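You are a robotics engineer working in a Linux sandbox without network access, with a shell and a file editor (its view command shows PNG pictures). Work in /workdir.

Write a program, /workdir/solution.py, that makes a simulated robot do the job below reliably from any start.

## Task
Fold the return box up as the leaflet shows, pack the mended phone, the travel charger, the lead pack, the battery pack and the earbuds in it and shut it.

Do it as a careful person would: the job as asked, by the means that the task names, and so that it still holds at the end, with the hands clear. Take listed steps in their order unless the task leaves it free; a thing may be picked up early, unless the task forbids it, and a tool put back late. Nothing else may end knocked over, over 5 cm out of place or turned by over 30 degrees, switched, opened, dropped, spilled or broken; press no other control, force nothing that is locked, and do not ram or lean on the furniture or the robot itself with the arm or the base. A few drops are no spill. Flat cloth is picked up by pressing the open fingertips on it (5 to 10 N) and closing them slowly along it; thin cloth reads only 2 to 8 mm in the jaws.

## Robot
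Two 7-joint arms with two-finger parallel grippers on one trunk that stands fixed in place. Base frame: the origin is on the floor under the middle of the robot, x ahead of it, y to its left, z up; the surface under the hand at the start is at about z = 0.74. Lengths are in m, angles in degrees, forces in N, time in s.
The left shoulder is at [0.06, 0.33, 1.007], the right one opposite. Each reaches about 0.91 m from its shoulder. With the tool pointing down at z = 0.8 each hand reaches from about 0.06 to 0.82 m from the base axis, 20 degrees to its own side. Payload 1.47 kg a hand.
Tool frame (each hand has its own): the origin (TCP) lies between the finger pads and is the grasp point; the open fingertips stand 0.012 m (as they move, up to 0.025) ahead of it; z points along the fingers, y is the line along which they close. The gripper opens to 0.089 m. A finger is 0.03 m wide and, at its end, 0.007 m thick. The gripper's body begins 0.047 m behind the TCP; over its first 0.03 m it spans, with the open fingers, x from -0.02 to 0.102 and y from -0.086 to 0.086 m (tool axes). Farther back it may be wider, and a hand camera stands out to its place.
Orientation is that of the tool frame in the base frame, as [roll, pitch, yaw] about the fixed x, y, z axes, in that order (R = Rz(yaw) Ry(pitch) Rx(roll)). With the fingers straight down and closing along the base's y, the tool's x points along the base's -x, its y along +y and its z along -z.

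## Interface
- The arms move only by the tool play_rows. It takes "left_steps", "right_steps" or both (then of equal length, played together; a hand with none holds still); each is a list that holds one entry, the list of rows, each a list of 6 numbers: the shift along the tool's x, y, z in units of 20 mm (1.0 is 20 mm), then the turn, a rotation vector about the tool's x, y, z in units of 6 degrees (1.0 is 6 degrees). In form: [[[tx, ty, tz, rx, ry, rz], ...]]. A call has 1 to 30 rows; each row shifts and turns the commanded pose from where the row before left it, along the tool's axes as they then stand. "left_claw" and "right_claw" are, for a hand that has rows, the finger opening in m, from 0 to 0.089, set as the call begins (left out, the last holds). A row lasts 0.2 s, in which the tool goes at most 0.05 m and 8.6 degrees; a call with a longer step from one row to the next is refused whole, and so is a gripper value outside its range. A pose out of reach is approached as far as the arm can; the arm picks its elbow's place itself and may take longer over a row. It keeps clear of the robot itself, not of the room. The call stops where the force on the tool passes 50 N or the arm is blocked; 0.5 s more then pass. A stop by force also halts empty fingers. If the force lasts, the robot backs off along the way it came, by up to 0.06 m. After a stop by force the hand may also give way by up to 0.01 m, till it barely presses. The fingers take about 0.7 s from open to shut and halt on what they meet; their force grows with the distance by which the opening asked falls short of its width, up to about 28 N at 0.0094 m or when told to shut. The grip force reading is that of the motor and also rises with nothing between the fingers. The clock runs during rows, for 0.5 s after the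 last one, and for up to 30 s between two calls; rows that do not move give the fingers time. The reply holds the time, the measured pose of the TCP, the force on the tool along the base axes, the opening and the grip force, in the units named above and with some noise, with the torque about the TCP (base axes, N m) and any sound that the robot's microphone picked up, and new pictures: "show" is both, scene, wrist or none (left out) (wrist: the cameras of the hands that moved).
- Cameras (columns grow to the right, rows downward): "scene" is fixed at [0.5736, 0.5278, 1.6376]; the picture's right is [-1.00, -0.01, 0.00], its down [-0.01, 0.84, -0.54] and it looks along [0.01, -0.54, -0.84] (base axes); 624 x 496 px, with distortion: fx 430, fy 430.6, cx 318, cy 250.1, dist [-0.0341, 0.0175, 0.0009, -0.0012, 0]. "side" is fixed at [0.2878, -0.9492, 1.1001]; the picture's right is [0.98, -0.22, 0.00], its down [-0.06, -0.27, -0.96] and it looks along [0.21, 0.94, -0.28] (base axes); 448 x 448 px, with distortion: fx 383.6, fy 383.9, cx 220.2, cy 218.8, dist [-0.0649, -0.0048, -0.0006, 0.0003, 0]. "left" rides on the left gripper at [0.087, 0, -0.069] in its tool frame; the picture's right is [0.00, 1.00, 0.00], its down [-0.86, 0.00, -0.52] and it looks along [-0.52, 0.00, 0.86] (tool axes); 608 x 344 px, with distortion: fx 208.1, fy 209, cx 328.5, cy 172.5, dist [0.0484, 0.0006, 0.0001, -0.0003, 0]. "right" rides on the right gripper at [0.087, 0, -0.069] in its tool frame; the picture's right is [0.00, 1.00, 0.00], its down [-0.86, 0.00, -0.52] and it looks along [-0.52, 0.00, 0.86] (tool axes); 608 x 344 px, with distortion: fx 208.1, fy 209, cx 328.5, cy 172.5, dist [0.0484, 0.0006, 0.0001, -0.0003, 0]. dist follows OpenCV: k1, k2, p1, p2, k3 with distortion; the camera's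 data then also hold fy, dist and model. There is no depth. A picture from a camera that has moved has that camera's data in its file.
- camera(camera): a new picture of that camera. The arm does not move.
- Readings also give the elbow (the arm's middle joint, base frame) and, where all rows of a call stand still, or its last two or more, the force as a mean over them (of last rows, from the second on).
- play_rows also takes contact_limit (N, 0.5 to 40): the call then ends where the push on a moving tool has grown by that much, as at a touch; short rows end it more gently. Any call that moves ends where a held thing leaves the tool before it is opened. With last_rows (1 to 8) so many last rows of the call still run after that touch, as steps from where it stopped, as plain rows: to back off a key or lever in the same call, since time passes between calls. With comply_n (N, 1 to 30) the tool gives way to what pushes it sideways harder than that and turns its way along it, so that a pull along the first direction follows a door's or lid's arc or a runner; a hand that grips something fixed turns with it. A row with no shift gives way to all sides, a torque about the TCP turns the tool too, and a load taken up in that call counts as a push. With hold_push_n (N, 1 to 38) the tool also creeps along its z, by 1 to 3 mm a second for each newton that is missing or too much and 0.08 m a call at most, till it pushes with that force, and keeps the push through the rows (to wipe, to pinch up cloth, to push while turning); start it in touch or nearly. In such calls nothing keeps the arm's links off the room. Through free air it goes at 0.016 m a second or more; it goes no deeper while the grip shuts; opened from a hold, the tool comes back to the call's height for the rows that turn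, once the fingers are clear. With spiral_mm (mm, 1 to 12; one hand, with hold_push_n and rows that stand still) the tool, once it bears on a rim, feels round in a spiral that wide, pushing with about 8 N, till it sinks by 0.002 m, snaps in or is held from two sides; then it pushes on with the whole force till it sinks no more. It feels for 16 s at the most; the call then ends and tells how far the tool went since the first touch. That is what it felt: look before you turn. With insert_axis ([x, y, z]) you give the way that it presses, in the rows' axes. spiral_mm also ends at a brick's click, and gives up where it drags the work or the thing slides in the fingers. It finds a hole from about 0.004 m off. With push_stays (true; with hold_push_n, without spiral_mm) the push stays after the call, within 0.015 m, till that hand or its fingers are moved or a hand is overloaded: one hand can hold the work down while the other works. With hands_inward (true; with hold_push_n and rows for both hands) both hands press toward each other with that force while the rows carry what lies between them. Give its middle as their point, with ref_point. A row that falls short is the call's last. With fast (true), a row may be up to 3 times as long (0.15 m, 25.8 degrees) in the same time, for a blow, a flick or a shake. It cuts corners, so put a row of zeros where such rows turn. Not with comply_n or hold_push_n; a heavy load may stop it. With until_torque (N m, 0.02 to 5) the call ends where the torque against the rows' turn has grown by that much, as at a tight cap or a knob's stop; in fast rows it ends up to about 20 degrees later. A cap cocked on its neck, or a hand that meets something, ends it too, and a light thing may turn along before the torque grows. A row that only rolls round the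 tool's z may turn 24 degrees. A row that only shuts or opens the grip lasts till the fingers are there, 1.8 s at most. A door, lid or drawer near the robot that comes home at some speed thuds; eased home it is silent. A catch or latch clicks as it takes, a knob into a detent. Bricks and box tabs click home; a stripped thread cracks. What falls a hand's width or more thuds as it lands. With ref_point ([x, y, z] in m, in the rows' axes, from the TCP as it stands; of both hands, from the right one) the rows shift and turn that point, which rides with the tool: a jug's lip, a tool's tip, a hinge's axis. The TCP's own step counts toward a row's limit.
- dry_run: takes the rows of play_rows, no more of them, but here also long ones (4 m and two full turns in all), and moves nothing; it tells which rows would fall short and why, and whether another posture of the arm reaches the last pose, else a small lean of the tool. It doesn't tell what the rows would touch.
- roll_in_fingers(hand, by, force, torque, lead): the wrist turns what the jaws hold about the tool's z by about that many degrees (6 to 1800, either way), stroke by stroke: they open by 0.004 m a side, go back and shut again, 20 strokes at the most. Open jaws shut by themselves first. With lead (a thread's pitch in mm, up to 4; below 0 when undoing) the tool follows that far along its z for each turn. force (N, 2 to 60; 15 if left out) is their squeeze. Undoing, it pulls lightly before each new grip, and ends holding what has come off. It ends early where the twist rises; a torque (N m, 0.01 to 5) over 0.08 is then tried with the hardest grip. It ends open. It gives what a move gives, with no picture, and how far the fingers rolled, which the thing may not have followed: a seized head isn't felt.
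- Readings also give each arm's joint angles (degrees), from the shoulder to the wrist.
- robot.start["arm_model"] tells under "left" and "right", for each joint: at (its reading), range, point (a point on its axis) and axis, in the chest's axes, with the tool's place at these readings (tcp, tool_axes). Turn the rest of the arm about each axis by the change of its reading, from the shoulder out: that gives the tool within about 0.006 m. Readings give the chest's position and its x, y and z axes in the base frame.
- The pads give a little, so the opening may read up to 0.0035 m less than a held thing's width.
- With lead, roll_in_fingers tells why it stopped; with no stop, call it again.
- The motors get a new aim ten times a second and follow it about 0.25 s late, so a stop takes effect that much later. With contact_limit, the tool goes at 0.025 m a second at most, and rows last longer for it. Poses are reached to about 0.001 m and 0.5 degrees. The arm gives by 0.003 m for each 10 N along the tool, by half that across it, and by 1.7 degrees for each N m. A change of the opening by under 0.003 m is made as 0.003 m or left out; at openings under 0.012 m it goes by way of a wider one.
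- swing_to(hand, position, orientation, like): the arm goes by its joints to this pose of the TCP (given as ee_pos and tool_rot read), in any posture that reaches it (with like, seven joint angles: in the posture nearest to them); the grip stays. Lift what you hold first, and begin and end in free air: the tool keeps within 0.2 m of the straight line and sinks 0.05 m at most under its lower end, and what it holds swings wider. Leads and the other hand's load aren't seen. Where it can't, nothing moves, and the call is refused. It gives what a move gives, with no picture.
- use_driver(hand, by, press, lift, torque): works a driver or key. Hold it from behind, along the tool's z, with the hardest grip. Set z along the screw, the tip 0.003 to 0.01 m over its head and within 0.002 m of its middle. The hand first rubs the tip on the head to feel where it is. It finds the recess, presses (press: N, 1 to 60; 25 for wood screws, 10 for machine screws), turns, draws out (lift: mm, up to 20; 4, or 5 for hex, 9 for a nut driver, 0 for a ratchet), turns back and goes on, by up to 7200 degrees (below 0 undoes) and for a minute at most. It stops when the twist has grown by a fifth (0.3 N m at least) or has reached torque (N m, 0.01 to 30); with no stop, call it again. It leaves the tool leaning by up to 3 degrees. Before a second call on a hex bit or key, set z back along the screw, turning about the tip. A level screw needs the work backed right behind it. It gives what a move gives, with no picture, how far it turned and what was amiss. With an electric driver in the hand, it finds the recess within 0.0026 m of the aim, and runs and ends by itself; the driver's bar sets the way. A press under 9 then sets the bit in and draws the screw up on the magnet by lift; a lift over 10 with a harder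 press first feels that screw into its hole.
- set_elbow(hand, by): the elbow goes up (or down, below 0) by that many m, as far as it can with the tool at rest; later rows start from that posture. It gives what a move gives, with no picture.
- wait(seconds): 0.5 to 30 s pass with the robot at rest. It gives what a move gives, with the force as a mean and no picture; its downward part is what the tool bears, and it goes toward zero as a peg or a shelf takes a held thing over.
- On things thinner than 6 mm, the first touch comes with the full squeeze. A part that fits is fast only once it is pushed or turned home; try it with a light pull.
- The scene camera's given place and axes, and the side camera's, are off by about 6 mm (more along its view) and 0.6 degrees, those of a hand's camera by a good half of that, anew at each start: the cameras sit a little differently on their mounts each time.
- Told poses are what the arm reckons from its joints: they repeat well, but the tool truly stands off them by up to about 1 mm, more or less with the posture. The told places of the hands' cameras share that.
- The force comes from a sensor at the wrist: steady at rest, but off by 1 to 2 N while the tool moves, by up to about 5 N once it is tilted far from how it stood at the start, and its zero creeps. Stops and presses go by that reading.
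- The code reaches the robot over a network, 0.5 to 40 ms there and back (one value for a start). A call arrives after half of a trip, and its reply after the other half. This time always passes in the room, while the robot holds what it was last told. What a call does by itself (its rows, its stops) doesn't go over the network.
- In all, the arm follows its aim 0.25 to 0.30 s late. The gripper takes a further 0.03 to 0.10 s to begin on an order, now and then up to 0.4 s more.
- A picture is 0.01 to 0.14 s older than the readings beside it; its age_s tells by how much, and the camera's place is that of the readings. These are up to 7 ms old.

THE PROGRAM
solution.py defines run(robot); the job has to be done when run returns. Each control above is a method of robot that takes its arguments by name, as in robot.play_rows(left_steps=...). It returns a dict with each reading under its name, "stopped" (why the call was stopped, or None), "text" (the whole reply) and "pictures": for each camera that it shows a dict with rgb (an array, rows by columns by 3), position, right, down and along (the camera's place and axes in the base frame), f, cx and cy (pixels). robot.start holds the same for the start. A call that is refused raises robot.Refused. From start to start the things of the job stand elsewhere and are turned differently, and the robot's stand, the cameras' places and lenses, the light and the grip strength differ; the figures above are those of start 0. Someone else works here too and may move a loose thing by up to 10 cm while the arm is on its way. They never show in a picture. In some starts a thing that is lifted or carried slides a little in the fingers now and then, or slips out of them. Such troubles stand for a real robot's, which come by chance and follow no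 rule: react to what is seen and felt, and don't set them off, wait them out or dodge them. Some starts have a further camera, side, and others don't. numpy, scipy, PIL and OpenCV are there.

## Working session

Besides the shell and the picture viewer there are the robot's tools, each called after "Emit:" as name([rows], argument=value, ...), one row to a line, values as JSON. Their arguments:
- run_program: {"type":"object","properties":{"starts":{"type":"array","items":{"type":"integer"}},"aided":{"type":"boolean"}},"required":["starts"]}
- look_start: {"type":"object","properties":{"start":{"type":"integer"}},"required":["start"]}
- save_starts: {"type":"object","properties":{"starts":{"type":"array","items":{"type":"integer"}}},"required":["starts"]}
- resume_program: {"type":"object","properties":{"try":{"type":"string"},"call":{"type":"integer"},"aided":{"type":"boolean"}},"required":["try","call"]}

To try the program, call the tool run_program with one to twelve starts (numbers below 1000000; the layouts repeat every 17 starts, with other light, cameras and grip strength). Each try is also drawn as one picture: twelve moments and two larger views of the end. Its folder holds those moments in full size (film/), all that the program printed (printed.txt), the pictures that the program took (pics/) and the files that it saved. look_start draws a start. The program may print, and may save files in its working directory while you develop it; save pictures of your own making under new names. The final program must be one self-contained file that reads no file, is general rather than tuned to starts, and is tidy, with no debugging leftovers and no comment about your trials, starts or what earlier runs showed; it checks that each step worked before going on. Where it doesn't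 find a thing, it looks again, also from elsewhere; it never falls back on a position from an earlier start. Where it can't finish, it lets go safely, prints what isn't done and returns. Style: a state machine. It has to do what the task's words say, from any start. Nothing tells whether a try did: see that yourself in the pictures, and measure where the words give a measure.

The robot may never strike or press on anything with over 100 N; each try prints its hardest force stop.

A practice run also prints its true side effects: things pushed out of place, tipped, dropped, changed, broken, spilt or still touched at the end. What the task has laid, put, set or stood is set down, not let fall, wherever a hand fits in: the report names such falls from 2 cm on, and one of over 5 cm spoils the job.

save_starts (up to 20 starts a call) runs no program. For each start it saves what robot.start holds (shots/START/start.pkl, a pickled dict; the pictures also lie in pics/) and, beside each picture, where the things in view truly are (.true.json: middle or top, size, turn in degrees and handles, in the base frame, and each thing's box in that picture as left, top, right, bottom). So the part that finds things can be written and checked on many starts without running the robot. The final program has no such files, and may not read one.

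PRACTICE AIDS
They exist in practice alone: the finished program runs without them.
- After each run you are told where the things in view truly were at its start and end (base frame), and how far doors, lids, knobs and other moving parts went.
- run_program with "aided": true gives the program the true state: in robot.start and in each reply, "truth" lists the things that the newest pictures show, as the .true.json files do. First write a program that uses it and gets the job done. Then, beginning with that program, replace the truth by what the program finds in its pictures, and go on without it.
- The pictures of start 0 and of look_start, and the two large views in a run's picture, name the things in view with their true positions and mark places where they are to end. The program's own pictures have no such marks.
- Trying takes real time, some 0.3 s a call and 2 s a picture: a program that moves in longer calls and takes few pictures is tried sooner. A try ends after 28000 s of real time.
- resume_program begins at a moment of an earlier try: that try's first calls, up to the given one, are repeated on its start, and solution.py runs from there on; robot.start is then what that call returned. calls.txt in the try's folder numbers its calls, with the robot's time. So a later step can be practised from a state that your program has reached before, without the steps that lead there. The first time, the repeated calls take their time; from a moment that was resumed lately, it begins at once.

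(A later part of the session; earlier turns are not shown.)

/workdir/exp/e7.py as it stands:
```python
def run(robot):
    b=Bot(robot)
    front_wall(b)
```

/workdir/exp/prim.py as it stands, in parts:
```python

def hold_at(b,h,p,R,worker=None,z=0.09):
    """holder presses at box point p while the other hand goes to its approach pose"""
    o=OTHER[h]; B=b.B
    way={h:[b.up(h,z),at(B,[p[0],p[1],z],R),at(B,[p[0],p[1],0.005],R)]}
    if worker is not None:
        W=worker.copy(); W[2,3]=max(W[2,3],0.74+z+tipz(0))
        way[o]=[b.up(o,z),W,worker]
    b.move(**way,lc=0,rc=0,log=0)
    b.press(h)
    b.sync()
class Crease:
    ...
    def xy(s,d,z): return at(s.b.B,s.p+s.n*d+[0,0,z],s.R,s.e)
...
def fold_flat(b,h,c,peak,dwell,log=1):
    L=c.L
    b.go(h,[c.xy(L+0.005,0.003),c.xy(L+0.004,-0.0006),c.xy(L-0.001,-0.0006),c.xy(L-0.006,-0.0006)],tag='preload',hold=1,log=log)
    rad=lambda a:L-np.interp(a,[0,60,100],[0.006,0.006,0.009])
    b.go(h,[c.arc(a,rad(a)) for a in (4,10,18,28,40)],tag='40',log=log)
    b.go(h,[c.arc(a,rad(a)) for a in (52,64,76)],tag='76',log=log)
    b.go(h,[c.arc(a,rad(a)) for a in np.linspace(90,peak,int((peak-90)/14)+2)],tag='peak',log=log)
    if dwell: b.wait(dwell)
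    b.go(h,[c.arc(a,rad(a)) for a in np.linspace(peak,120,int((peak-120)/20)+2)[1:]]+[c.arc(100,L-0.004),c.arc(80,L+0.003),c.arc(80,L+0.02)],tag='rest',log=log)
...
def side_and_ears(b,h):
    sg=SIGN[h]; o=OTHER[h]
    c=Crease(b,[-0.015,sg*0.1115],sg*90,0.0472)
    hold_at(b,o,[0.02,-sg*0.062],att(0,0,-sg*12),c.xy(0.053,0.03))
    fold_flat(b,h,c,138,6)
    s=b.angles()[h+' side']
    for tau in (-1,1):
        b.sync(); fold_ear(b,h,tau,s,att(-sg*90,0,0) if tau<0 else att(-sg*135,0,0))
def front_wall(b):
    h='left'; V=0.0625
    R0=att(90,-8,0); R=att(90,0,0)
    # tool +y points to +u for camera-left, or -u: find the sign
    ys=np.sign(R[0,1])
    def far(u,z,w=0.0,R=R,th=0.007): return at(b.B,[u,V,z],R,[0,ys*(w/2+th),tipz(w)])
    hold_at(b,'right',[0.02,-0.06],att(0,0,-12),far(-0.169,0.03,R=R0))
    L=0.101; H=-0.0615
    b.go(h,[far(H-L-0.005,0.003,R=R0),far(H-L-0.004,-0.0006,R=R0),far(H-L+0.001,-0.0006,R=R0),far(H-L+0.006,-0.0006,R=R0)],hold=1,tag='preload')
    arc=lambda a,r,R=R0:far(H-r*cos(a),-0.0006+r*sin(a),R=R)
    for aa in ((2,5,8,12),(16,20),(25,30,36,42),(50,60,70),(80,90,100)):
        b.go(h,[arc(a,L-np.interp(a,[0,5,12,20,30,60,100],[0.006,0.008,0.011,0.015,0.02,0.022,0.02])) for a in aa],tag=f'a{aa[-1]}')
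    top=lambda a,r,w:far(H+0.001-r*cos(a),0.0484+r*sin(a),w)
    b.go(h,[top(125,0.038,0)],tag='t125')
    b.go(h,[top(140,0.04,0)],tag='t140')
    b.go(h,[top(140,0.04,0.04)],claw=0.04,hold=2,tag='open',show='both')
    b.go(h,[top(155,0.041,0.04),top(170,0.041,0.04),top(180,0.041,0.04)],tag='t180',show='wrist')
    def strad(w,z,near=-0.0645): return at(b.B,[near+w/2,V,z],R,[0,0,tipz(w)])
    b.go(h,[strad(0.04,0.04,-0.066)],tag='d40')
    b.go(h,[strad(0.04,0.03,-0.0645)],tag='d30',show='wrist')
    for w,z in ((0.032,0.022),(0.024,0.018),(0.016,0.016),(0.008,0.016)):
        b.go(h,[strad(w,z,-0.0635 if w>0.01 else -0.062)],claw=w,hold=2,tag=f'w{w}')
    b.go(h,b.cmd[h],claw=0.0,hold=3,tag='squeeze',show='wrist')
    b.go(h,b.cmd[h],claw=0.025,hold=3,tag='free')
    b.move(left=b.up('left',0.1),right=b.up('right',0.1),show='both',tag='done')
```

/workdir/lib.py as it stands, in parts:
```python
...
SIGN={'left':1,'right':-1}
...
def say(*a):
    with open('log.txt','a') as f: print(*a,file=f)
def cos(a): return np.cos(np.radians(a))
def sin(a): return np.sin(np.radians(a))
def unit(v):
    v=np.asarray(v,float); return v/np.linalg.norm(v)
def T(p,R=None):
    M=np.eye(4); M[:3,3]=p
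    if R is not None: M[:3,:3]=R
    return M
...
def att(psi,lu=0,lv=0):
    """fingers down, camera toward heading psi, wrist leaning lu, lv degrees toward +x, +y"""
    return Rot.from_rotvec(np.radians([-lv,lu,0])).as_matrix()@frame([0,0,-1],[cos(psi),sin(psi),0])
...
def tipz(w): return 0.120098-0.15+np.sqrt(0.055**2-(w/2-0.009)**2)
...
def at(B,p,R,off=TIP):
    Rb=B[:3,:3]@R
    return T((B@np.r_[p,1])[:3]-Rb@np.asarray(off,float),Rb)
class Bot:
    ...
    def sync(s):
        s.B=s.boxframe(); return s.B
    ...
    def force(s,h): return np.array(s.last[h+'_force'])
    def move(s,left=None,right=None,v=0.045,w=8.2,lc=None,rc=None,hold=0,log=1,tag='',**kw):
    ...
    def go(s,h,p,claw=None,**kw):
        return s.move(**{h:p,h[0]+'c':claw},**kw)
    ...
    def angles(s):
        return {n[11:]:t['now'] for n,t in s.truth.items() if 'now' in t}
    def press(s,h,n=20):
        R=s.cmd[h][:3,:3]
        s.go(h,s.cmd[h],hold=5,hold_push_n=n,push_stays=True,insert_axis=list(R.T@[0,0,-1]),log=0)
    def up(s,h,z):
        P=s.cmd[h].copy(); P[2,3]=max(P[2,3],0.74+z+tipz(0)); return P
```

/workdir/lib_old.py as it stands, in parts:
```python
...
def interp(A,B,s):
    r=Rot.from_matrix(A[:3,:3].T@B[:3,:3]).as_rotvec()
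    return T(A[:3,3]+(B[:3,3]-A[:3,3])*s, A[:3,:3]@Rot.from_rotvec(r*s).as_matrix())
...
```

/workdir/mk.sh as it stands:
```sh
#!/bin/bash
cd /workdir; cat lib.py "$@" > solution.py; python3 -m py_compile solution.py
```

Emit:
resume_program(try="010_start11", call=30, aided=true)

```text
start 11: the program ran to its end; ended at 103 s after 21 calls; force stops 0; side effects: none; picture: runs/012_start11/film.png
truly, at the start (base frame, m): return box middle [0.382, 0.005, 0.741], turned -69.0 degrees; mended phone middle [0.39, 0.286, 0.748], turned 107.0 degrees; return box inside top [0.383, 0.006, 0.743], turned -69.0 degrees; travel charger middle [0.274, 0.201, 0.751], turned -164.0 degrees; lead pack middle [0.33, -0.325, 0.75], turned -154.0 degrees; battery pack middle [0.458, -0.26, 0.748], turned -18.0 degrees; earbuds middle [0.264, -0.198, 0.751], turned 10.0 degrees; return box left side middle [0.334, 0.132, 0.741], turned to 0.0 degrees (shut 90.0, open 0.0); return box left back ear middle [0.414, 0.162, 0.741], turned to 0.0 degrees (shut 90.0, open 0.0); return box right front ear middle [0.347, -0.152, 0.741], turned to -0.0 degrees (shut 90.0, open 0.0); return box leaflet middle [0.615, -0.365, 0.873], turned -92.0 degrees; return box back wall middle [0.461, 0.035, 0.741], turned to -0.0 degrees (shut 90.0, open 0.0); return box right side middle [0.429, -0.121, 0.741], turned to 0.0 degrees (shut 90.0, open 0.0); return box left front ear middle [0.252, 0.101, 0.741], turned to -0.0 degrees (shut 90.0, open 0.0); return box front wall middle [0.302, -0.024, 0.741], turned to -0.0 degrees (shut 90.0, open 0.0); return box left lid wing middle [0.495, 0.181, 0.741], turned to 0.0 degrees (shut 90.0, open 0.0)
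truly, at the end (base frame, m): return box middle [0.388, 0.005, 0.741], turned -69.0 degrees; mended phone middle [0.39, 0.286, 0.748], turned 107.0 degrees; return box inside top [0.39, 0.006, 0.743], turned -69.0 degrees; travel charger middle [0.274, 0.201, 0.751], turned -164.0 degrees; lead pack middle [0.33, -0.325, 0.75], turned -154.0 degrees; battery pack middle [0.458, -0.26, 0.748], turned -18.0 degrees; earbuds middle [0.264, -0.198, 0.751], turned 10.0 degrees; return box left front ear middle [0.297, 0.072, 0.775], turned to 83.8 degrees (shut 90.0, open 0.0); return box right back ear middle [0.479, -0.062, 0.773], turned to 83.4 degrees (shut 90.0, open 0.0); return box right side middle [0.43, -0.107, 0.764], turned to 69.6 degrees (shut 90.0, open 0.0); return box right front ear middle [0.363, -0.103, 0.774], turned to 83.1 degrees (shut 90.0, open 0.0); return box left side middle [0.345, 0.118, 0.763], turned to 66.2 degrees (shut 90.0, open 0.0); return box front wall middle [0.308, -0.025, 0.742], turned to 0.0 degrees (shut 90.0, open 0.0); return box back wall middle [0.468, 0.036, 0.742], turned to 0.1 degrees (shut 90.0, open 0.0); return box wall top middle [0.283, -0.035, 0.742], turned to 5.3 degrees (shut 90.0, open 0.0); return box left back ear middle [0.411, 0.118, 0.774], turned to 82.0 degrees (shut 90.0, open 0.0)
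truly, parts that move: return box left side turns from 90 (shut) to 0 (open) degrees: 0 at the start, 0 to 68.5 on the way, 66.2 at the end; return box left back ear turns from 90 (shut) to 0 (open) degrees: 0 at the start, 0 to 82.3 on the way, 82 at the end; return box right front ear turns from 90 (shut) to 0 (open) degrees: -0 at the start, -0 to 83.3 on the way, 83.1 at the end; return box back wall turns from 90 (shut) to 0 (open) degrees: -0 at the start, -0 to 0.1 on the way, 0.1 at the end; return box right side turns from 90 (shut) to 0 (open) degrees: 0 at the start, 0 to 69.6 on the way, 69.6 at the end; return box left front ear turns from 90 (shut) to 0 (open) degrees: -0 at the start, -0 to 88.1 on the way, 83.8 at the end; return box front wall turns from 90 (shut) to 0 (open) degrees: -0 at the start, -0 to 7.4 on the way, 0 at the end; return box left lid wing turns from 90 (shut) to 0 (open) degrees: 0 at the start, 0 to 0 on the way, 0 at the end
```

```bash
cd /workdir; cat $(ls -d runs/* | tail -1)/log.txt
```

```text
#3 83s preload L(-166,63,-1.8) F(-5,1,0) | RBE83 LFE84 RS70 RFE83 box(3,-0,-0,t0)
#4 84s a12 L(-159,65,16.1) F(-7,4,0) | RBE83 LFE84 RS70 RFE83 FW6 WT4 IW4 box(6,-0,-1,t0)
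#5 85s a20 L(-152,65,26.9) F(-7,4,0) | RBE83 LFE84 RS70 RFE83 FW7 WT8 IW8 box(9,-0,-2,t0)
#6 86s a42 L(-127,63,51.4) F(0,0,-0) | RBE83 LFE84 RS70 RFE83 WT5 IW-2 box(11,-1,-3,t0)
#7 88s a70 L(-94,63,73.3) F(1,0,-0) | LS68 RBE83 LFE84 RS70 RFE83 WT5 IW-2 box(11,-1,-3,t0)
#8 89s a100 L(-54,63,77.8) F(0,-0,-0) | LS68 RBE83 LFE84 RS70 RFE83 WT5 IW-2 box(11,-1,-3,t0)
#9 89s t125 L(-46,63,79.1) F(-0,0,-0) | LS68 RBE83 LFE84 RS70 RFE83 WT5 IW-2 box(11,-1,-3,t0)
#10 90s t140 L(-36,63,74.3) F(-0,0,-0) | LBE82 LS68 RBE83 LFE84 RS70 RFE83 WT5 box(11,-1,-3,t0)
#11 91s open L(-57,63,74.0) F(0,0,-0) w40.0 | LS68 RBE83 LFE84 RS70 RFE83 WT5 IW-2 box(11,-1,-3,t0)
#12 92s t180 L(-46,63,47.6) F(0,0,-0) w40.0 | LS68 RBE83 LFE84 RS70 RFE83 WT5 IW-2 box(11,-1,-3,t0)
#13 93s d40 L(-45,63,39.7) F(1,0,-1) w40.0 | LS68 RBE83 LFE84 RS70 RFE83 WT5 IW-2 box(11,-1,-3,t0)
#14 94s d30 L(-44,63,30.0) F(0,-0,-0) w40.0 | LS68 RBE83 LFE84 RS70 RFE83 WT5 IW-2 box(11,-1,-3,t0)
#15 95s w0.032 L(-47,63,21.2) F(-0,0,-0) w31.9 | LS68 RBE83 LFE84 RS70 RFE83 WT5 IW-2 box(11,-1,-3,t0)
#16 96s w0.024 L(-51,63,17.7) F(0,0,-0) w23.9 | LS68 RBE83 LFE84 RS70 RFE83 WT5 IW-2 box(11,-1,-3,t0)
#17 97s w0.016 L(-55,63,15.4) F(0,0,0) w16.1 | LS68 RBE83 LFE83 RS70 RFE83 WT5 IW-2 box(11,-1,-3,t0)
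#18 98s w0.008 L(-57,63,15.8) F(1,0,-0) w8.4 | LS68 RBE83 LFE75 RS70 RFE83 WT5 IW-2 box(11,-1,-3,t0)
#19 100s squeeze L(-54,60,18.1) F(5,-3,2) w3.1 | LS66 RBE83 LFE88 RS70 RFE83 WT5 IW-2 box(6,1,-0,t0)
#20 102s free L(-54,60,17.8) F(-0,0,-0) w24.8 | LS66 RBE83 LFE84 RS70 RFE83 WT5 IW-2 box(6,1,-0,t0)
#21 103s done L(-57,63,98.8) F(0,0,-0) w24.8 R(20,-60,89.9) F(-1,-0,-0) | LBE82 LS66 RBE83 LFE84 RS70 RFE83 WT5 box(3,-0,-0,t0)
```

```bash
cd /workdir; cat > exp/e8.py <<'E'
def run(robot):
    b=Bot(robot)
    h='left'; R0=att(90,-3,0); ys=np.sign(R0[0,1]); L=0.101; H=-0.0615
    for V,hv,n,lean in ((0.0625,-0.06,20,(0,-12)),(0.0625,0.03,20,(0,-12)),(0.0625,0.03,32,(0,0))):
        def far(u,z,w=0.0,R=R0,th=0.007): return at(b.B,[u,V,z],R,[0,ys*(w/2+th),tipz(w)])
        b.sync()
        hold_at(b,'right',[0.02,hv],att(0,*lean),far(-0.169,0.03),n=n)
        b.go(h,[far(H-L-0.005,0.003),far(H-L-0.004,-0.0006)],log=2,tag='near')
        for d in (3,7,11,-4):
            b.go(h,far(H-L+d/1000,-0.0006),hold=3,log=2,tag=f'd{d}')
        b.move(left=b.up('left',0.1),right=b.up('right',0.1),tag='up')
E
sed -i 's/def hold_at(b,h,p,R,worker=None,z=0.09):/def hold_at(b,h,p,R,worker=None,z=0.09,n=20):/; s/    b.press(h)$/    b.press(h,n)/' exp/prim.py
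./mk.sh exp/prim.py exp/e8.py
```

```text
(no output)
```

Emit:
resume_program(try="010_start11", call=30, aided=true)

```text
start 11: the program crashed; ended at 102 s after 17 calls; force stops 1, the hardest at 50 N; side effects: px box is still touched; picture: runs/013_start11/film.png
truly, at the start (base frame, m): return box middle [0.382, 0.005, 0.741], turned -69.0 degrees; mended phone middle [0.39, 0.286, 0.748], turned 107.0 degrees; return box inside top [0.383, 0.006, 0.743], turned -69.0 degrees; travel charger middle [0.274, 0.201, 0.751], turned -164.0 degrees; lead pack middle [0.33, -0.325, 0.75], turned -154.0 degrees; battery pack middle [0.458, -0.26, 0.748], turned -18.0 degrees; earbuds middle [0.264, -0.198, 0.751], turned 10.0 degrees; return box left side middle [0.334, 0.132, 0.741], turned to 0.0 degrees (shut 90.0, open 0.0); return box left back ear middle [0.414, 0.162, 0.741], turned to 0.0 degrees (shut 90.0, open 0.0); return box right front ear middle [0.347, -0.152, 0.741], turned to -0.0 degrees (shut 90.0, open 0.0); return box leaflet middle [0.615, -0.365, 0.873], turned -92.0 degrees; return box back wall middle [0.461, 0.035, 0.741], turned to -0.0 degrees (shut 90.0, open 0.0); return box right side middle [0.429, -0.121, 0.741], turned to 0.0 degrees (shut 90.0, open 0.0); return box left front ear middle [0.252, 0.101, 0.741], turned to -0.0 degrees (shut 90.0, open 0.0); return box front wall middle [0.302, -0.024, 0.741], turned to -0.0 degrees (shut 90.0, open 0.0); return box left lid wing middle [0.495, 0.181, 0.741], turned to 0.0 degrees (shut 90.0, open 0.0)
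truly, at the end (base frame, m): return box middle [0.392, 0.007, 0.741], turned -70.0 degrees; mended phone middle [0.39, 0.286, 0.748], turned 107.0 degrees; return box inside top [0.394, 0.007, 0.743], turned -70.0 degrees; travel charger middle [0.274, 0.201, 0.751], turned -164.0 degrees; lead pack middle [0.33, -0.325, 0.75], turned -154.0 degrees; battery pack middle [0.458, -0.26, 0.748], turned -18.0 degrees; earbuds middle [0.264, -0.198, 0.751], turned 10.0 degrees; return box back wall middle [0.472, 0.036, 0.742], turned to 0.2 degrees (shut 90.0, open 0.0); return box left back ear middle [0.417, 0.118, 0.773], turned to 82.1 degrees (shut 90.0, open 0.0); return box inner wall middle [0.262, -0.041, 0.742], turned to 0.2 degrees (shut 90.0, open 0.0); return box left side middle [0.351, 0.12, 0.764], turned to 68.5 degrees (shut 90.0, open 0.0); return box left front ear middle [0.302, 0.073, 0.774], turned to 83.3 degrees (shut 90.0, open 0.0); return box wall top middle [0.287, -0.032, 0.742], turned to 0.4 degrees (shut 90.0, open 0.0); return box front wall middle [0.312, -0.022, 0.742], turned to 0.5 degrees (shut 90.0, open 0.0); return box right back ear middle [0.482, -0.062, 0.773], turned to 83.3 degrees (shut 90.0, open 0.0); return box right front ear middle [0.366, -0.101, 0.774], turned to 82.8 degrees (shut 90.0, open 0.0)
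truly, parts that move: return box left side turns from 90 (shut) to 0 (open) degrees: 0 at the start, 0 to 68.5 on the way, 68.5 at the end; return box left back ear turns from 90 (shut) to 0 (open) degrees: 0 at the start, 0 to 82.3 on the way, 82.1 at the end; return box right front ear turns from 90 (shut) to 0 (open) degrees: -0 at the start, -0 to 83.3 on the way, 82.8 at the end; return box back wall turns from 90 (shut) to 0 (open) degrees: -0 at the start, -0 to 0.2 on the way, 0.2 at the end; return box right side turns from 90 (shut) to 0 (open) degrees: 0 at the start, 0 to 69.6 on the way, 69.6 at the end; return box left front ear turns from 90 (shut) to 0 (open) degrees: -0 at the start, -0 to 83.8 on the way, 83.3 at the end; return box front wall turns from 90 (shut) to 0 (open) degrees: -0 at the start, -0 to 0.5 on the way, 0.5 at the end; return box left lid wing turns from 90 (shut) to 0 (open) degrees: 0 at the start, 0 to 0 on the way, 0 at the end
Traceback (most recent call last):
  File "solution.py", line 211, in run
    hold_at(b,'right',[0.02,hv],att(0,*lean),far(-0.169,0.03),n=n)
    ~~~~~~~^^^^^^^^^^^^^^^^^^^^^^^^^^^^^^^^^^^^^^^^^^^^^^^^^^^^^^^
  File "solution.py", line 139, in hold_at
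    b.move(**way,lc=0,rc=0,log=0)
    ~~~~~~^^^^^^^^^^^^^^^^^^^^^^^
  File "solution.py", line 100, in move
    if 'contact_limit' not in kw: s.log(way,o,tag); raise RuntimeError('stop')
                                                    ^^^^^^^^^^^^^^^^^^^^^^^^^^
RuntimeError: stop
```

```bash
cd /workdir; cat $(ls -d runs/* | tail -1)/log.txt | sed 's/|.*box/box/'
```

```text
#3 82s near L(-173,62,-0.7) F(0,0,0) R(22,-60,2.4) F(-8,-2,20) box(0,-0,-0,t0)
#4 84s d3 L(-167,63,-0.9) F(-2,1,0) R(23,-60,2.8) F(-5,-2,19) box(2,0,-0,t0)
#5 85s d7 L(-165,64,-0.7) F(-6,3,2) R(25,-60,2.7) F(-3,-2,19) box(3,-0,-0,t0)
#6 86s d11 L(-164,64,-0.1) F(-10,4,4) R(26,-60,2.5) F(-1,-1,20) box(5,-1,-0,t0)
#7 88s d-4 L(-174,63,-1.1) F(0,-0,-0) R(26,-60,2.5) F(-1,-1,20) box(5,0,-0,t0)
#8 89s up L(-173,63,99.5) F(0,0,-0) R(20,-61,90.1) F(-0,-0,-0) box(3,-0,-1,t0)
#11 93s near L(-174,63,-1.6) F(-0,-0,0) R(20,31,2.5) F(-5,-3,20) box(-0,0,-0,t0)
#12 95s d3 L(-169,62,-0.1) F(-5,0,3) R(20,31,2.5) F(-5,-3,19) box(1,-0,-0,t0)
#13 96s d7 L(-166,62,-0.4) F(-8,2,4) R(22,31,2.5) F(-3,-2,20) box(2,0,-0,t0)
#14 97s d11 L(-164,63,-0.1) F(-10,3,6) R(24,31,2.8) F(2,-1,19) box(5,0,-0,t0)
#15 99s d-4 L(-173,63,-1.2) F(0,0,-0) R(24,31,2.8) F(2,-1,19) box(5,0,-0,t0)
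#16 100s up L(-173,63,99.5) F(0,0,-0) R(18,30,88.4) F(-1,-0,-0) box(3,-1,-0,t0)
#17 102s  L(-175,64,35.0) F(0,0,-0) R(19,29,2.9) F(-2,-1,3) stops so far: 1, the hardest at 50 N stopped in row 5 (right hand): the force on the tool passed its limit at 50 N (the readings are from after the stop); the commande box(0,1,-0,t0)
```

```bash
cd /workdir; python3 - <<'E'
s=open('lib.py').read()
s=s.replace('''    def press(s,h,n=20):
        R=s.cmd[h][:3,:3]
        s.go(h,s.cmd[h],hold=5,hold_push_n=n,push_stays=True,insert_axis=list(R.T@[0,0,-1]),log=0)
''','''    def press(s,h,n=20,bias=(0,0)):
        P=s.cmd[h]; R=P[:3,:3]
        back=unit(np.array([0.06,SIGN[h]*0.33])-P[:2,3])*0.0035*n/20+s.B[:2,:2]@np.array(bias)
        Q=lambda k:T(P[:3,3]+np.r_[back*k,0],R)
        s.go(h,[Q(0),Q(0),Q(0),Q(0.33),Q(0.67),Q(1)],hold=2,hold_push_n=n,push_stays=True,insert_axis=list(R.T@[0,0,-1]),tag='press')
''')
open('lib.py','w').write(s)
s=open('exp/prim.py').read()
s=s.replace("def hold_at(b,h,p,R,worker=None,z=0.09,n=20):","def hold_at(b,h,p,R,worker=None,z=0.09,n=20,bias=(0,0)):")
s=s.replace("b.press(h,n)","b.press(h,n,bias)")
s=s.replace("at(B,[p[0],p[1],z],R),at(B,[p[0],p[1],0.005],R)]","at(B,[p[0],p[1],z],R),at(B,[p[0],p[1],0.025],R),at(B,[p[0],p[1],0.011],R),at(B,[p[0],p[1],0.005],R)]")
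s=s.replace("far(-0.169,0.03,R=R0))","far(-0.169,0.03,R=R0),bias=(-0.004,0))")
s=s.replace("R0=att(90,-8,0)","R0=att(90,-4,0)")
s=s.replace("[0.006,0.008,0.011,0.015,0.02,0.022,0.02]","[0.006,0.007,0.009,0.012,0.016,0.02,0.02]")
s=s.replace("b.go(h,[far(H-L-0.005,0.003,R=R0)","b.go(h,[far(H-L-0.005,0.012,R=R0),far(H-L-0.005,0.003,R=R0)")
s=s.replace("b.go(h,[c.xy(L+0.005,0.003)","b.go(h,[c.xy(L+0.005,0.012),c.xy(L+0.005,0.003)")
s=s.replace("c.xy(0.053,0.03))","c.xy(0.053,0.03),bias=(0,sg*0.003))")
open('exp/prim.py','w').write(s)
E
./mk.sh exp/prim.py exp/e7.py
```

```text
(no output)
```

Emit:
resume_program(try="010_start11", call=30, aided=true)

```text
start 11: the program ran to its end; ended at 104 s after 21 calls; force stops 0; side effects: none; picture: runs/014_start11/film.png
truly, at the start (base frame, m): return box middle [0.382, 0.005, 0.741], turned -69.0 degrees; mended phone middle [0.39, 0.286, 0.748], turned 107.0 degrees; return box inside top [0.383, 0.006, 0.743], turned -69.0 degrees; travel charger middle [0.274, 0.201, 0.751], turned -164.0 degrees; lead pack middle [0.33, -0.325, 0.75], turned -154.0 degrees; battery pack middle [0.458, -0.26, 0.748], turned -18.0 degrees; earbuds middle [0.264, -0.198, 0.751], turned 10.0 degrees; return box left side middle [0.334, 0.132, 0.741], turned to 0.0 degrees (shut 90.0, open 0.0); return box left back ear middle [0.414, 0.162, 0.741], turned to 0.0 degrees (shut 90.0, open 0.0); return box right front ear middle [0.347, -0.152, 0.741], turned to -0.0 degrees (shut 90.0, open 0.0); return box leaflet middle [0.615, -0.365, 0.873], turned -92.0 degrees; return box back wall middle [0.461, 0.035, 0.741], turned to -0.0 degrees (shut 90.0, open 0.0); return box right side middle [0.429, -0.121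, 0.741], turned to 0.0 degrees (shut 90.0, open 0.0); return box left front ear middle [0.252, 0.101, 0.741], turned to -0.0 degrees (shut 90.0, open 0.0); return box front wall middle [0.302, -0.024, 0.741], turned to -0.0 degrees (shut 90.0, open 0.0); return box left lid wing middle [0.495, 0.181, 0.741], turned to 0.0 degrees (shut 90.0, open 0.0)
truly, at the end (base frame, m): return box middle [0.383, 0.001, 0.742], turned -70.0 degrees; mended phone middle [0.39, 0.286, 0.748], turned 107.0 degrees; return box inside top [0.385, 0.002, 0.743], turned -70.0 degrees; travel charger middle [0.274, 0.201, 0.751], turned -164.0 degrees; lead pack middle [0.33, -0.325, 0.75], turned -154.0 degrees; battery pack middle [0.458, -0.26, 0.748], turned -18.0 degrees; earbuds middle [0.264, -0.198, 0.751], turned 10.0 degrees; return box left front ear middle [0.294, 0.069, 0.774], turned to 83.7 degrees (shut 90.0, open 0.0); return box right back ear middle [0.474, -0.067, 0.773], turned to 83.4 degrees (shut 90.0, open 0.0); return box right side middle [0.424, -0.111, 0.764], turned to 69.6 degrees (shut 90.0, open 0.0); return box right front ear middle [0.357, -0.107, 0.774], turned to 83.1 degrees (shut 90.0, open 0.0); return box left side middle [0.342, 0.115, 0.763], turned to 67.2 degrees (shut 90.0, open 0.0); return box front wall middle [0.303, -0.028, 0.742], turned to -0.0 degrees (shut 90.0, open 0.0); return box back wall middle [0.464, 0.031, 0.742], turned to 0.1 degrees (shut 90.0, open 0.0); return box wall top middle [0.278, -0.037, 0.742], turned to 8.8 degrees (shut 90.0, open 0.0); return box left back ear middle [0.409, 0.113, 0.773], turned to 82.2 degrees (shut 90.0, open 0.0)
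truly, parts that move: return box left side turns from 90 (shut) to 0 (open) degrees: 0 at the start, 0 to 68.5 on the way, 67.2 at the end; return box left back ear turns from 90 (shut) to 0 (open) degrees: 0 at the start, 0 to 82.3 on the way, 82.2 at the end; return box right front ear turns from 90 (shut) to 0 (open) degrees: -0 at the start, -0 to 83.3 on the way, 83.1 at the end; return box back wall turns from 90 (shut) to 0 (open) degrees: -0 at the start, -0 to 0.2 on the way, 0.1 at the end; return box right side turns from 90 (shut) to 0 (open) degrees: 0 at the start, 0 to 69.6 on the way, 69.6 at the end; return box left front ear turns from 90 (shut) to 0 (open) degrees: -0 at the start, -0 to 89.7 on the way, 83.7 at the end; return box front wall turns from 90 (shut) to 0 (open) degrees: -0 at the start, -0 to 7.6 on the way, -0 at the end; return box left lid wing turns from 90 (shut) to 0 (open) degrees: 0 at the start, 0 to 0 on the way, 0 at the end
```

```bash
cd /workdir; cat $(ls -d runs/* | tail -1)/log.txt
```

```text
#2 82s press R(22,-59,2.6) F(4,1,20) | RBE84 LFE84 RS70 RFE83 box(0,1,-0,t0)
#3 84s preload L(-168,63,-0.8) F(-7,1,0) | RBE84 LFE84 RS70 RFE83 box(1,-0,-0,t0)
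#4 85s a12 L(-163,64,17.4) F(-8,3,0) | RBE84 LFE84 RS70 RFE83 FW6 WT5 IW4 box(3,-1,-1,t0)
#5 86s a20 L(-158,65,29.1) F(-10,4,2) | RBE84 LFE84 RS70 RFE83 FW8 WT10 IW9 box(3,-1,-1,t0)
#6 88s a42 L(-131,62,55.4) F(0,-0,-0) | RBE84 LFE84 RS70 RFE83 WT9 box(4,-1,-2,t0)
#7 89s a70 L(-96,62,75.1) F(0,0,-0) | LS68 RBE84 LFE84 RS70 RFE83 WT9 box(4,-1,-2,t0)
#8 90s a100 L(-55,62,78.3) F(-0,0,-0) | LS68 RBE84 LFE84 RS70 RFE83 WT9 box(4,-1,-2,t0)
#9 91s t125 L(-46,63,80.0) F(0,-0,0) | LBE82 LS68 RBE84 LFE84 RS70 RFE83 WT9 box(4,-1,-2,t0)
#10 92s t140 L(-37,62,73.8) F(0,0,-0) | LBE82 LS68 RBE84 LFE84 RS70 RFE83 WT9 box(4,-1,-2,t0)
#11 93s open L(-56,62,74.2) F(0,0,-0) w40.0 | LS68 RBE84 LFE84 RS70 RFE83 WT9 box(4,-1,-2,t0)
#12 94s t180 L(-47,63,48.1) F(0,-0,-0) w40.0 | LBE82 LS68 RBE83 LFE84 RS70 RFE83 WT9 box(4,-1,-2,t0)
#13 95s d40 L(-47,62,40.0) F(-0,-0,-0) w40.0 | LS68 RBE83 LFE84 RS70 RFE83 WT9 box(4,-1,-2,t0)
#14 95s d30 L(-45,63,29.3) F(-0,-0,0) w40.0 | LS68 RBE83 LFE84 RS70 RFE83 WT9 box(4,-1,-2,t0)
#15 96s w0.032 L(-48,63,21.8) F(0,0,-0) w31.9 | LS68 RBE83 LFE84 RS70 RFE83 WT9 box(4,-1,-2,t0)
#16 98s w0.024 L(-52,63,17.3) F(0,0,-0) w23.9 | LS68 RBE83 LFE84 RS70 RFE83 WT9 box(4,-1,-2,t0)
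#17 99s w0.016 L(-56,62,16.4) F(0,0,-0) w16.1 | LS68 RBE83 LFE84 RS70 RFE83 WT9 box(4,-1,-2,t0)
#18 100s w0.008 L(-59,63,16.1) F(0,-0,-0) w8.1 | LS68 RBE83 LFE84 RS70 RFE83 WT9 box(4,-1,-2,t0)
#19 102s squeeze L(-57,62,17.1) F(3,-1,0) w3.1 | LS67 RBE83 LFE90 RS70 RFE83 WT9 box(1,-1,-1,t0)
#20 103s free L(-59,63,15.8) F(0,-0,0) w24.8 | LS67 RBE83 LFE84 RS70 RFE83 WT9 box(1,-1,-1,t0)
#21 104s done L(-58,62,99.2) F(0,0,-0) w24.8 R(15,-61,88.6) F(-0,0,0) | LBE82 LS67 RBE83 LFE84 RS70 RFE83 WT9 box(-3,-2,-1,t0)
```

```bash
cd /workdir; python3 - <<'E'
s=open('exp/prim.py').read()
i=s.index("def front_wall(b):"); j=s.index("    top=lambda a,r,w")
s=s[:i]+'''def front_wall(b):
    h='left'; V=0.0625
    R=att(90,0,0)
    ys=np.sign(R[0,1])
    def far(u,z,w=0.0,R=R,th=0.007): return at(b.B,[u,V,z],R,[0,ys*(w/2+th),tipz(w)])
    E=-0.1625; H=-0.0615
    hold_at(b,'right',[-0.088,-0.05],att(0,0,-14),far(-0.169,0.03),bias=(-0.004,0))
    b.go(h,[far(E-0.005,0.012),far(E-0.005,0.003),far(E-0.004,-0.001),far(E+0.001,-0.001),far(E+0.008,-0.001)],hold=1,tag='preload')
    arc=lambda a,r:far(-0.112-r*cos(a),-0.001+r*sin(a))
    for aa in ((4,10,18,28),(38,48),(58,70)):
        b.go(h,[arc(a,0.0505-0.009) for a in aa],tag=f's{aa[-1]}')
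    b.go(h,[arc(55,0.055),far(E-0.008,0.04)],tag='release')
    hold_at(b,'right',[0.02,-0.06],att(0,0,-12),far(-0.169,0.03),bias=(-0.004,0))
    b.go(h,[far(E-0.004,0.012),far(E-0.004,0.001),far(E+0.003,0.001),far(E+0.009,0.001)],hold=1,tag='preload2')
    arc=lambda a,r:far(H-r*cos(a),0.001+r*sin(a))
    for aa in ((3,7,12),(17,22),(28,35,42),(50,60,70),(80,90,100)):
        b.go(h,[arc(a,np.interp(a,[0,12,22,42,60,100],[0.092,0.087,0.082,0.076,0.076,0.08])) for a in aa],tag=f'a{aa[-1]}')
'''+s[j:]
open('exp/prim.py','w').write(s)
E
./mk.sh exp/prim.py exp/e7.py
```

```text
(no output)
```

Emit:
resume_program(try="010_start11", call=30, aided=true)

```text
start 11: the program ran to its end; ended at 114 s after 28 calls; force stops 0; side effects: none; picture: runs/015_start11/film.png
truly, at the start (base frame, m): return box middle [0.382, 0.005, 0.741], turned -69.0 degrees; mended phone middle [0.39, 0.286, 0.748], turned 107.0 degrees; return box inside top [0.383, 0.006, 0.743], turned -69.0 degrees; travel charger middle [0.274, 0.201, 0.751], turned -164.0 degrees; lead pack middle [0.33, -0.325, 0.75], turned -154.0 degrees; battery pack middle [0.458, -0.26, 0.748], turned -18.0 degrees; earbuds middle [0.264, -0.198, 0.751], turned 10.0 degrees; return box left side middle [0.334, 0.132, 0.741], turned to 0.0 degrees (shut 90.0, open 0.0); return box left back ear middle [0.414, 0.162, 0.741], turned to 0.0 degrees (shut 90.0, open 0.0); return box right front ear middle [0.347, -0.152, 0.741], turned to -0.0 degrees (shut 90.0, open 0.0); return box leaflet middle [0.615, -0.365, 0.873], turned -92.0 degrees; return box back wall middle [0.461, 0.035, 0.741], turned to -0.0 degrees (shut 90.0, open 0.0); return box right side middle [0.429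, -0.121, 0.741], turned to 0.0 degrees (shut 90.0, open 0.0); return box left front ear middle [0.252, 0.101, 0.741], turned to -0.0 degrees (shut 90.0, open 0.0); return box front wall middle [0.302, -0.024, 0.741], turned to -0.0 degrees (shut 90.0, open 0.0); return box left lid wing middle [0.495, 0.181, 0.741], turned to 0.0 degrees (shut 90.0, open 0.0)
truly, at the end (base frame, m): return box middle [0.389, -0.003, 0.741], turned -73.0 degrees; mended phone middle [0.39, 0.286, 0.748], turned 107.0 degrees; return box inside top [0.391, -0.003, 0.743], turned -73.0 degrees; travel charger middle [0.274, 0.201, 0.751], turned -164.0 degrees; lead pack middle [0.33, -0.325, 0.75], turned -154.0 degrees; battery pack middle [0.458, -0.26, 0.748], turned -18.0 degrees; earbuds middle [0.264, -0.198, 0.751], turned 10.0 degrees; return box left front ear middle [0.303, 0.069, 0.774], turned to 83.8 degrees (shut 90.0, open 0.0); return box right back ear middle [0.475, -0.077, 0.773], turned to 83.3 degrees (shut 90.0, open 0.0); return box right side middle [0.423, -0.118, 0.764], turned to 69.6 degrees (shut 90.0, open 0.0); return box right front ear middle [0.356, -0.11, 0.774], turned to 83.1 degrees (shut 90.0, open 0.0); return box left side middle [0.354, 0.112, 0.763], turned to 67.1 degrees (shut 90.0, open 0.0); return box front wall middle [0.307, -0.028, 0.742], turned to 0.4 degrees (shut 90.0, open 0.0); return box back wall middle [0.471, 0.021, 0.742], turned to 0.1 degrees (shut 90.0, open 0.0); return box wall top middle [0.282, -0.036, 0.742], turned to 8.8 degrees (shut 90.0, open 0.0); return box left back ear middle [0.42, 0.107, 0.773], turned to 82.1 degrees (shut 90.0, open 0.0)
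truly, parts that move: return box left side turns from 90 (shut) to 0 (open) degrees: 0 at the start, 0 to 68.5 on the way, 67.1 at the end; return box left back ear turns from 90 (shut) to 0 (open) degrees: 0 at the start, 0 to 82.3 on the way, 82.1 at the end; return box right front ear turns from 90 (shut) to 0 (open) degrees: -0 at the start, -0 to 83.3 on the way, 83.1 at the end; return box back wall turns from 90 (shut) to 0 (open) degrees: -0 at the start, -0 to 0.2 on the way, 0.1 at the end; return box right side turns from 90 (shut) to 0 (open) degrees: 0 at the start, 0 to 69.6 on the way, 69.6 at the end; return box left front ear turns from 90 (shut) to 0 (open) degrees: -0 at the start, -0 to 89.6 on the way, 83.8 at the end; return box front wall turns from 90 (shut) to 0 (open) degrees: -0 at the start, -0.1 to 4.4 on the way, 0.4 at the end; return box left lid wing turns from 90 (shut) to 0 (open) degrees: 0 at the start, 0 to 0 on the way, 0 at the end
```

```bash
cd /workdir; cat $(ls -d runs/* | tail -1)/log.txt
```

```text
#2 82s press R(-87,-49,2.6) F(3,-1,20) | LS68 RBE83 LFE84 RS70 RFE83 box(-1,1,-0,t0)
#3 84s preload L(-166,63,-1.4) F(-8,3,2) | LS68 RBE83 LFE84 RS70 RFE83 box(2,-3,-1,t0)
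#4 86s s28 L(-159,64,17.7) F(-6,2,-1) | LS68 RBE83 LFE84 RS70 RFE83 WT11 IW10 box(5,-5,-2,t0)
#5 87s s48 L(-147,63,29.2) F(0,0,0) | LS68 RBE83 LFE84 RS70 RFE83 box(6,-7,-3,t0)
#6 88s s70 L(-133,63,38.6) F(0,-0,-0) | LS68 RBE83 LFE84 RS70 RFE83 box(6,-7,-3,t0)
#7 88s release L(-177,63,39.1) F(0,0,-0) | LS68 RBE83 LFE84 RS70 RFE83 box(6,-7,-3,t0)
#9 93s press R(15,-60,2.7) F(5,1,19) | LBE82 RBE83 LFE84 RS70 RFE83 box(4,-7,-3,t0)
#10 94s preload2 L(-165,64,0.2) F(-9,4,1) | LBE82 RBE83 LFE84 RS70 RFE83 box(2,-1,-1,t0)
#11 96s a12 L(-159,66,16.3) F(-11,6,1) | LBE82 RBE83 LFE84 RS70 RFE83 FW4 WT6 IW6 box(4,-2,-2,t0)
#12 97s a22 L(-151,66,29.6) F(-14,8,4) | LBE82 RBE83 LFE84 RS70 RFE83 FW4 WT13 IW13 box(5,-3,-3,t0)
#13 98s a42 L(-125,62,52.2) F(0,0,-0) | LS68 RBE83 LFE84 RS70 RFE83 WT9 IW4 box(6,-3,-3,t0)
#14 99s a70 L(-95,62,73.2) F(0,0,-0) | LS68 RBE83 LFE84 RS70 RFE83 WT9 IW4 box(5,-3,-3,t0)
#15 100s a100 L(-54,62,80.3) F(0,0,-0) | LS68 RBE83 LFE84 RS70 RFE83 WT9 IW4 box(5,-3,-3,t0)
#16 101s t125 L(-45,63,78.9) F(0,0,-0) | LBE82 LS68 RBE83 LFE84 RS70 RFE83 WT9 box(5,-3,-3,t0)
#17 102s t140 L(-36,62,74.6) F(0,0,-0) | LBE82 LS68 RBE83 LFE84 RS70 RFE83 WT9 box(5,-3,-3,t0)
#18 103s open L(-57,62,74.1) F(0,0,-0) w40.0 | LS68 RBE83 LFE84 RS70 RFE83 WT9 IW4 box(5,-3,-3,t0)
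#19 104s t180 L(-47,63,48.1) F(0,0,-0) w40.0 | LS68 RBE83 LFE84 RS70 RFE83 WT9 IW4 box(5,-3,-3,t0)
#20 104s d40 L(-46,63,40.3) F(0,0,-0) w40.0 | LS68 RBE83 LFE84 RS70 RFE83 WT9 IW4 box(5,-3,-3,t0)
#21 105s d30 L(-44,63,29.5) F(1,0,-0) w40.0 | LS68 RBE83 LFE84 RS70 RFE83 WT9 IW4 box(5,-3,-3,t0)
#22 106s w0.032 L(-48,63,21.8) F(0,0,-0) w31.9 | LS68 RBE83 LFE84 RS70 RFE83 WT9 IW4 box(5,-3,-3,t0)
#23 108s w0.024 L(-51,63,18.6) F(0,0,-0) w23.9 | LS68 RBE83 LFE84 RS70 RFE83 WT9 IW4 box(5,-3,-3,t0)
#24 109s w0.016 L(-55,63,16.2) F(0,0,-0) w16.1 | LS68 RBE83 LFE84 RS70 RFE83 WT9 IW4 box(5,-3,-3,t0)
#25 110s w0.008 L(-58,63,16.3) F(0,0,-0) w8.1 | LS68 RBE83 LFE80 RS70 RFE83 WT9 IW4 box(5,-3,-3,t0)
#26 111s squeeze L(-56,61,17.2) F(4,-3,-0) w3.1 | LS67 RBE83 LFE90 RS70 RFE83 WT9 IW4 box(1,-1,-1,t0)
#27 113s free L(-56,61,16.9) F(0,0,-0) w24.8 | LS67 RBE83 LFE84 RS70 RFE83 WT9 IW4 box(1,-1,-1,t0)
#28 114s done L(-57,63,98.7) F(0,0,-0) w24.8 R(6,-54,88.1) F(-1,-0,0) | LBE82 LS67 RBE83 LFE84 RS70 RFE83 WT9 box(-2,-2,-1,t0)
```

```bash
cd /workdir; python3 - <<'E'
s=open('exp/prim.py').read()
i=s.index("def front_wall(b):"); j=s.index("    top=lambda a,r,w")
s=s[:i]+'''def shifted(P,d): return T(P[:3,3]+d,P[:3,:3])
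def engage(b,h,P,inward,N,floor=True,tag=''):
    """P(d,z): pose d outside the edge. Returns the offset (base) that gives a straight preload N"""
    b.go(h,[P(0.006,0.012),P(0.006,0.003)],hold=2,log=0); F0=b.force(h)
    off=np.zeros(3)
    if floor:
        for z in (-0.0005,-0.0015,-0.0025):
            b.go(h,P(0.006,z),hold=2,log=0); f=(b.force(h)-F0)[2]
            if f>0.8: break
        off[2]=z+max(0,f-1.2)/3300
    else: off[2]=0.0015
    off-=0; off+=inward*N/2000
    b.go(h,[shifted(P(0.001,0),[0,0,off[2]]),shifted(P(0,0),off)],hold=2,tag=tag+'e0')
    for k in range(3):
        err=(b.force(h)-F0+inward*N)*[1,1,0]
        if np.linalg.norm(err)<1.3: break
        off+=err/1700
        b.go(h,shifted(P(0,0),off),hold=2,tag=tag+'e%d'%(k+1))
    say('off',b.B[:3,:3].T@off*1000)
    return off,F0
def front_wall(b):
    h='left'; V=0.0625
    R=att(90,0,0)
    ys=np.sign(R[0,1])
    def far(u,z,w=0.0,R=R,th=0.007): return at(b.B,[u,V,z],R,[0,ys*(w/2+th),tipz(w)])
    E=-0.1625; H=-0.0615; L=H-E
    hold_at(b,'right',[0.02,-0.05],att(0,0,-14),far(-0.169,0.03),n=30,bias=(-0.002,0))
    U=b.B[:3,0]
    off,F0=engage(b,h,lambda d,z:far(E-d,z),U,8)
    arc=lambda a,r:shifted(far(H-r*cos(a),r*sin(a)),off)
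    for aa in ((2,5,8,12),(16,20),(23,26)):
        b.go(h,[arc(a,L-np.interp(a,[0,5,12,20,26],[0,0.001,0.004,0.008,0.012])) for a in aa],tag=f's{aa[-1]}')
    b.go(h,[arc(18,L),far(E-0.008,0.02)],tag='release')
    b.sync()
    off,F0=engage(b,h,lambda d,z:far(E+0.001-d,z),U,6,floor=False)
    for aa in ((3,7,12),(17,22),(28,35,42),(50,60,70),(80,90,100)):
        b.go(h,[shifted(far(H-r*cos(a),r*sin(a)),off*np.interp(a,[0,30,70],[1,1,0])) for a in aa for r in [L-np.interp(a,[0,12,22,42,60,100],[0.001,0.006,0.012,0.02,0.024,0.021])]],tag=f'a{aa[-1]}')
    if abs(b.angles()['front wall'])<45: return
'''+s[j:]
open('exp/prim.py','w').write(s)
E
./mk.sh exp/prim.py exp/e7.py
```

```text
(no output)
```

Emit:
resume_program(try="010_start11", call=30, aided=true)

```text
start 11: the program crashed; ended at 109 s after 27 calls; force stops 1, the hardest at 65 N; side effects: px box is still touched; px box roll is still touched; px box inner is still touched; picture: runs/016_start11/film.png
truly, at the start (base frame, m): return box middle [0.382, 0.005, 0.741], turned -69.0 degrees; mended phone middle [0.39, 0.286, 0.748], turned 107.0 degrees; return box inside top [0.383, 0.006, 0.743], turned -69.0 degrees; travel charger middle [0.274, 0.201, 0.751], turned -164.0 degrees; lead pack middle [0.33, -0.325, 0.75], turned -154.0 degrees; battery pack middle [0.458, -0.26, 0.748], turned -18.0 degrees; earbuds middle [0.264, -0.198, 0.751], turned 10.0 degrees; return box left side middle [0.334, 0.132, 0.741], turned to 0.0 degrees (shut 90.0, open 0.0); return box left back ear middle [0.414, 0.162, 0.741], turned to 0.0 degrees (shut 90.0, open 0.0); return box right front ear middle [0.347, -0.152, 0.741], turned to -0.0 degrees (shut 90.0, open 0.0);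 return box leaflet middle [0.615, -0.365, 0.873], turned -92.0 degrees; return box back wall middle [0.461, 0.035, 0.741], turned to -0.0 degrees (shut 90.0, open 0.0); return box right side middle [0.429, -0.121, 0.741], turned to 0.0 degrees (shut 90.0, open 0.0); return box left front ear middle [0.252, 0.101, 0.741], turned to -0.0 degrees (shut 90.0, open 0.0); return box front wall middle [0.302, -0.024, 0.741], turned to -0.0 degrees (shut 90.0, open 0.0); return box left lid wing middle [0.495, 0.181, 0.741], turned to 0.0 degrees (shut 90.0, open 0.0)
truly, at the end (base frame, m): return box middle [0.39, 0.005, 0.741], turned -71.0 degrees; mended phone middle [0.39, 0.286, 0.748], turned 107.0 degrees; return box inside top [0.392, 0.005, 0.743], turned -71.0 degrees; travel charger middle [0.274, 0.201, 0.751], turned -164.0 degrees; lead pack middle [0.33, -0.325, 0.75], turned -154.0 degrees; battery pack middle [0.458, -0.26, 0.748], turned -18.0 degrees; earbuds middle [0.264, -0.198, 0.751], turned 10.0 degrees; return box right back ear middle [0.476, -0.055, 0.764], turned to 83.4 degrees (shut 90.0, open 0.0); return box left front ear middle [0.313, 0.065, 0.764], turned to 101.6 degrees (shut 90.0, open 0.0); return box right side middle [0.427, -0.1, 0.765], turned to 91.1 degrees (shut 90.0, open 0.0); return box wall top middle [0.336, -0.015, 0.789], turned to 84.8 degrees (shut 90.0, open 0.0); return box inner wall middle [0.361, -0.006, 0.786], turned to 11.9 degrees (shut 90.0, open 0.0); return box front wall middle [0.332, -0.016, 0.765], turned to 91.0 degrees (shut 90.0, open 0.0); return box right front ear middle [0.368, -0.091, 0.764], turned to 101.6 degrees (shut 90.0, open 0.0); return box left side middle [0.353, 0.109, 0.765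], turned to 91.4 degrees (shut 90.0, open 0.0); return box back wall middle [0.47, 0.033, 0.742], turned to 0.0 degrees (shut 90.0, open 0.0)
truly, parts that move: return box left side turns from 90 (shut) to 0 (open) degrees: 0 at the start, 0 to 91.6 on the way, 91.4 at the end; return box left back ear turns from 90 (shut) to 0 (open) degrees: 0 at the start, 0 to 82.3 on the way, 82.3 at the end; return box right front ear turns from 90 (shut) to 0 (open) degrees: -0 at the start, -0 to 110 on the way, 101.6 at the end; return box back wall turns from 90 (shut) to 0 (open) degrees: -0 at the start, -0 to 0.2 on the way, 0 at the end; return box right side turns from 90 (shut) to 0 (open) degrees: 0 at the start, 0 to 91.1 on the way, 91.1 at the end; return box left front ear turns from 90 (shut) to 0 (open) degrees: -0 at the start, -0 to 113 on the way, 101.6 at the end; return box front wall turns from 90 (shut) to 0 (open) degrees: -0 at the start, -0.1 to 91.4 on the way, 91 at the end; return box left lid wing turns from 90 (shut) to 0 (open) degrees: 0 at the start, 0 to 0 on the way, 0 at the end
Traceback (most recent call last):
  File "solution.py", line 235, in run
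    front_wall(b)
    ~~~~~~~~~~^^^
  File "solution.py", line 229, in front_wall
    b.go(h,[strad(w,z,-0.0635 if w>0.01 else -0.062)],claw=w,hold=2,tag=f'w{w}')
    ~~~~^^^^^^^^^^^^^^^^^^^^^^^^^^^^^^^^^^^^^^^^^^^^^^^^^^^^^^^^^^^^^^^^^^^^^^^^
  File "solution.py", line 105, in go
    return s.move(**{h:p,h[0]+'c':claw},**kw)
           ~~~~~~^^^^^^^^^^^^^^^^^^^^^^^^^^^^
  File "solution.py", line 100, in move
    if 'contact_limit' not in kw: s.log(way,o,tag); raise RuntimeError('stop')
                                                    ^^^^^^^^^^^^^^^^^^^^^^^^^^
RuntimeError: stop
```

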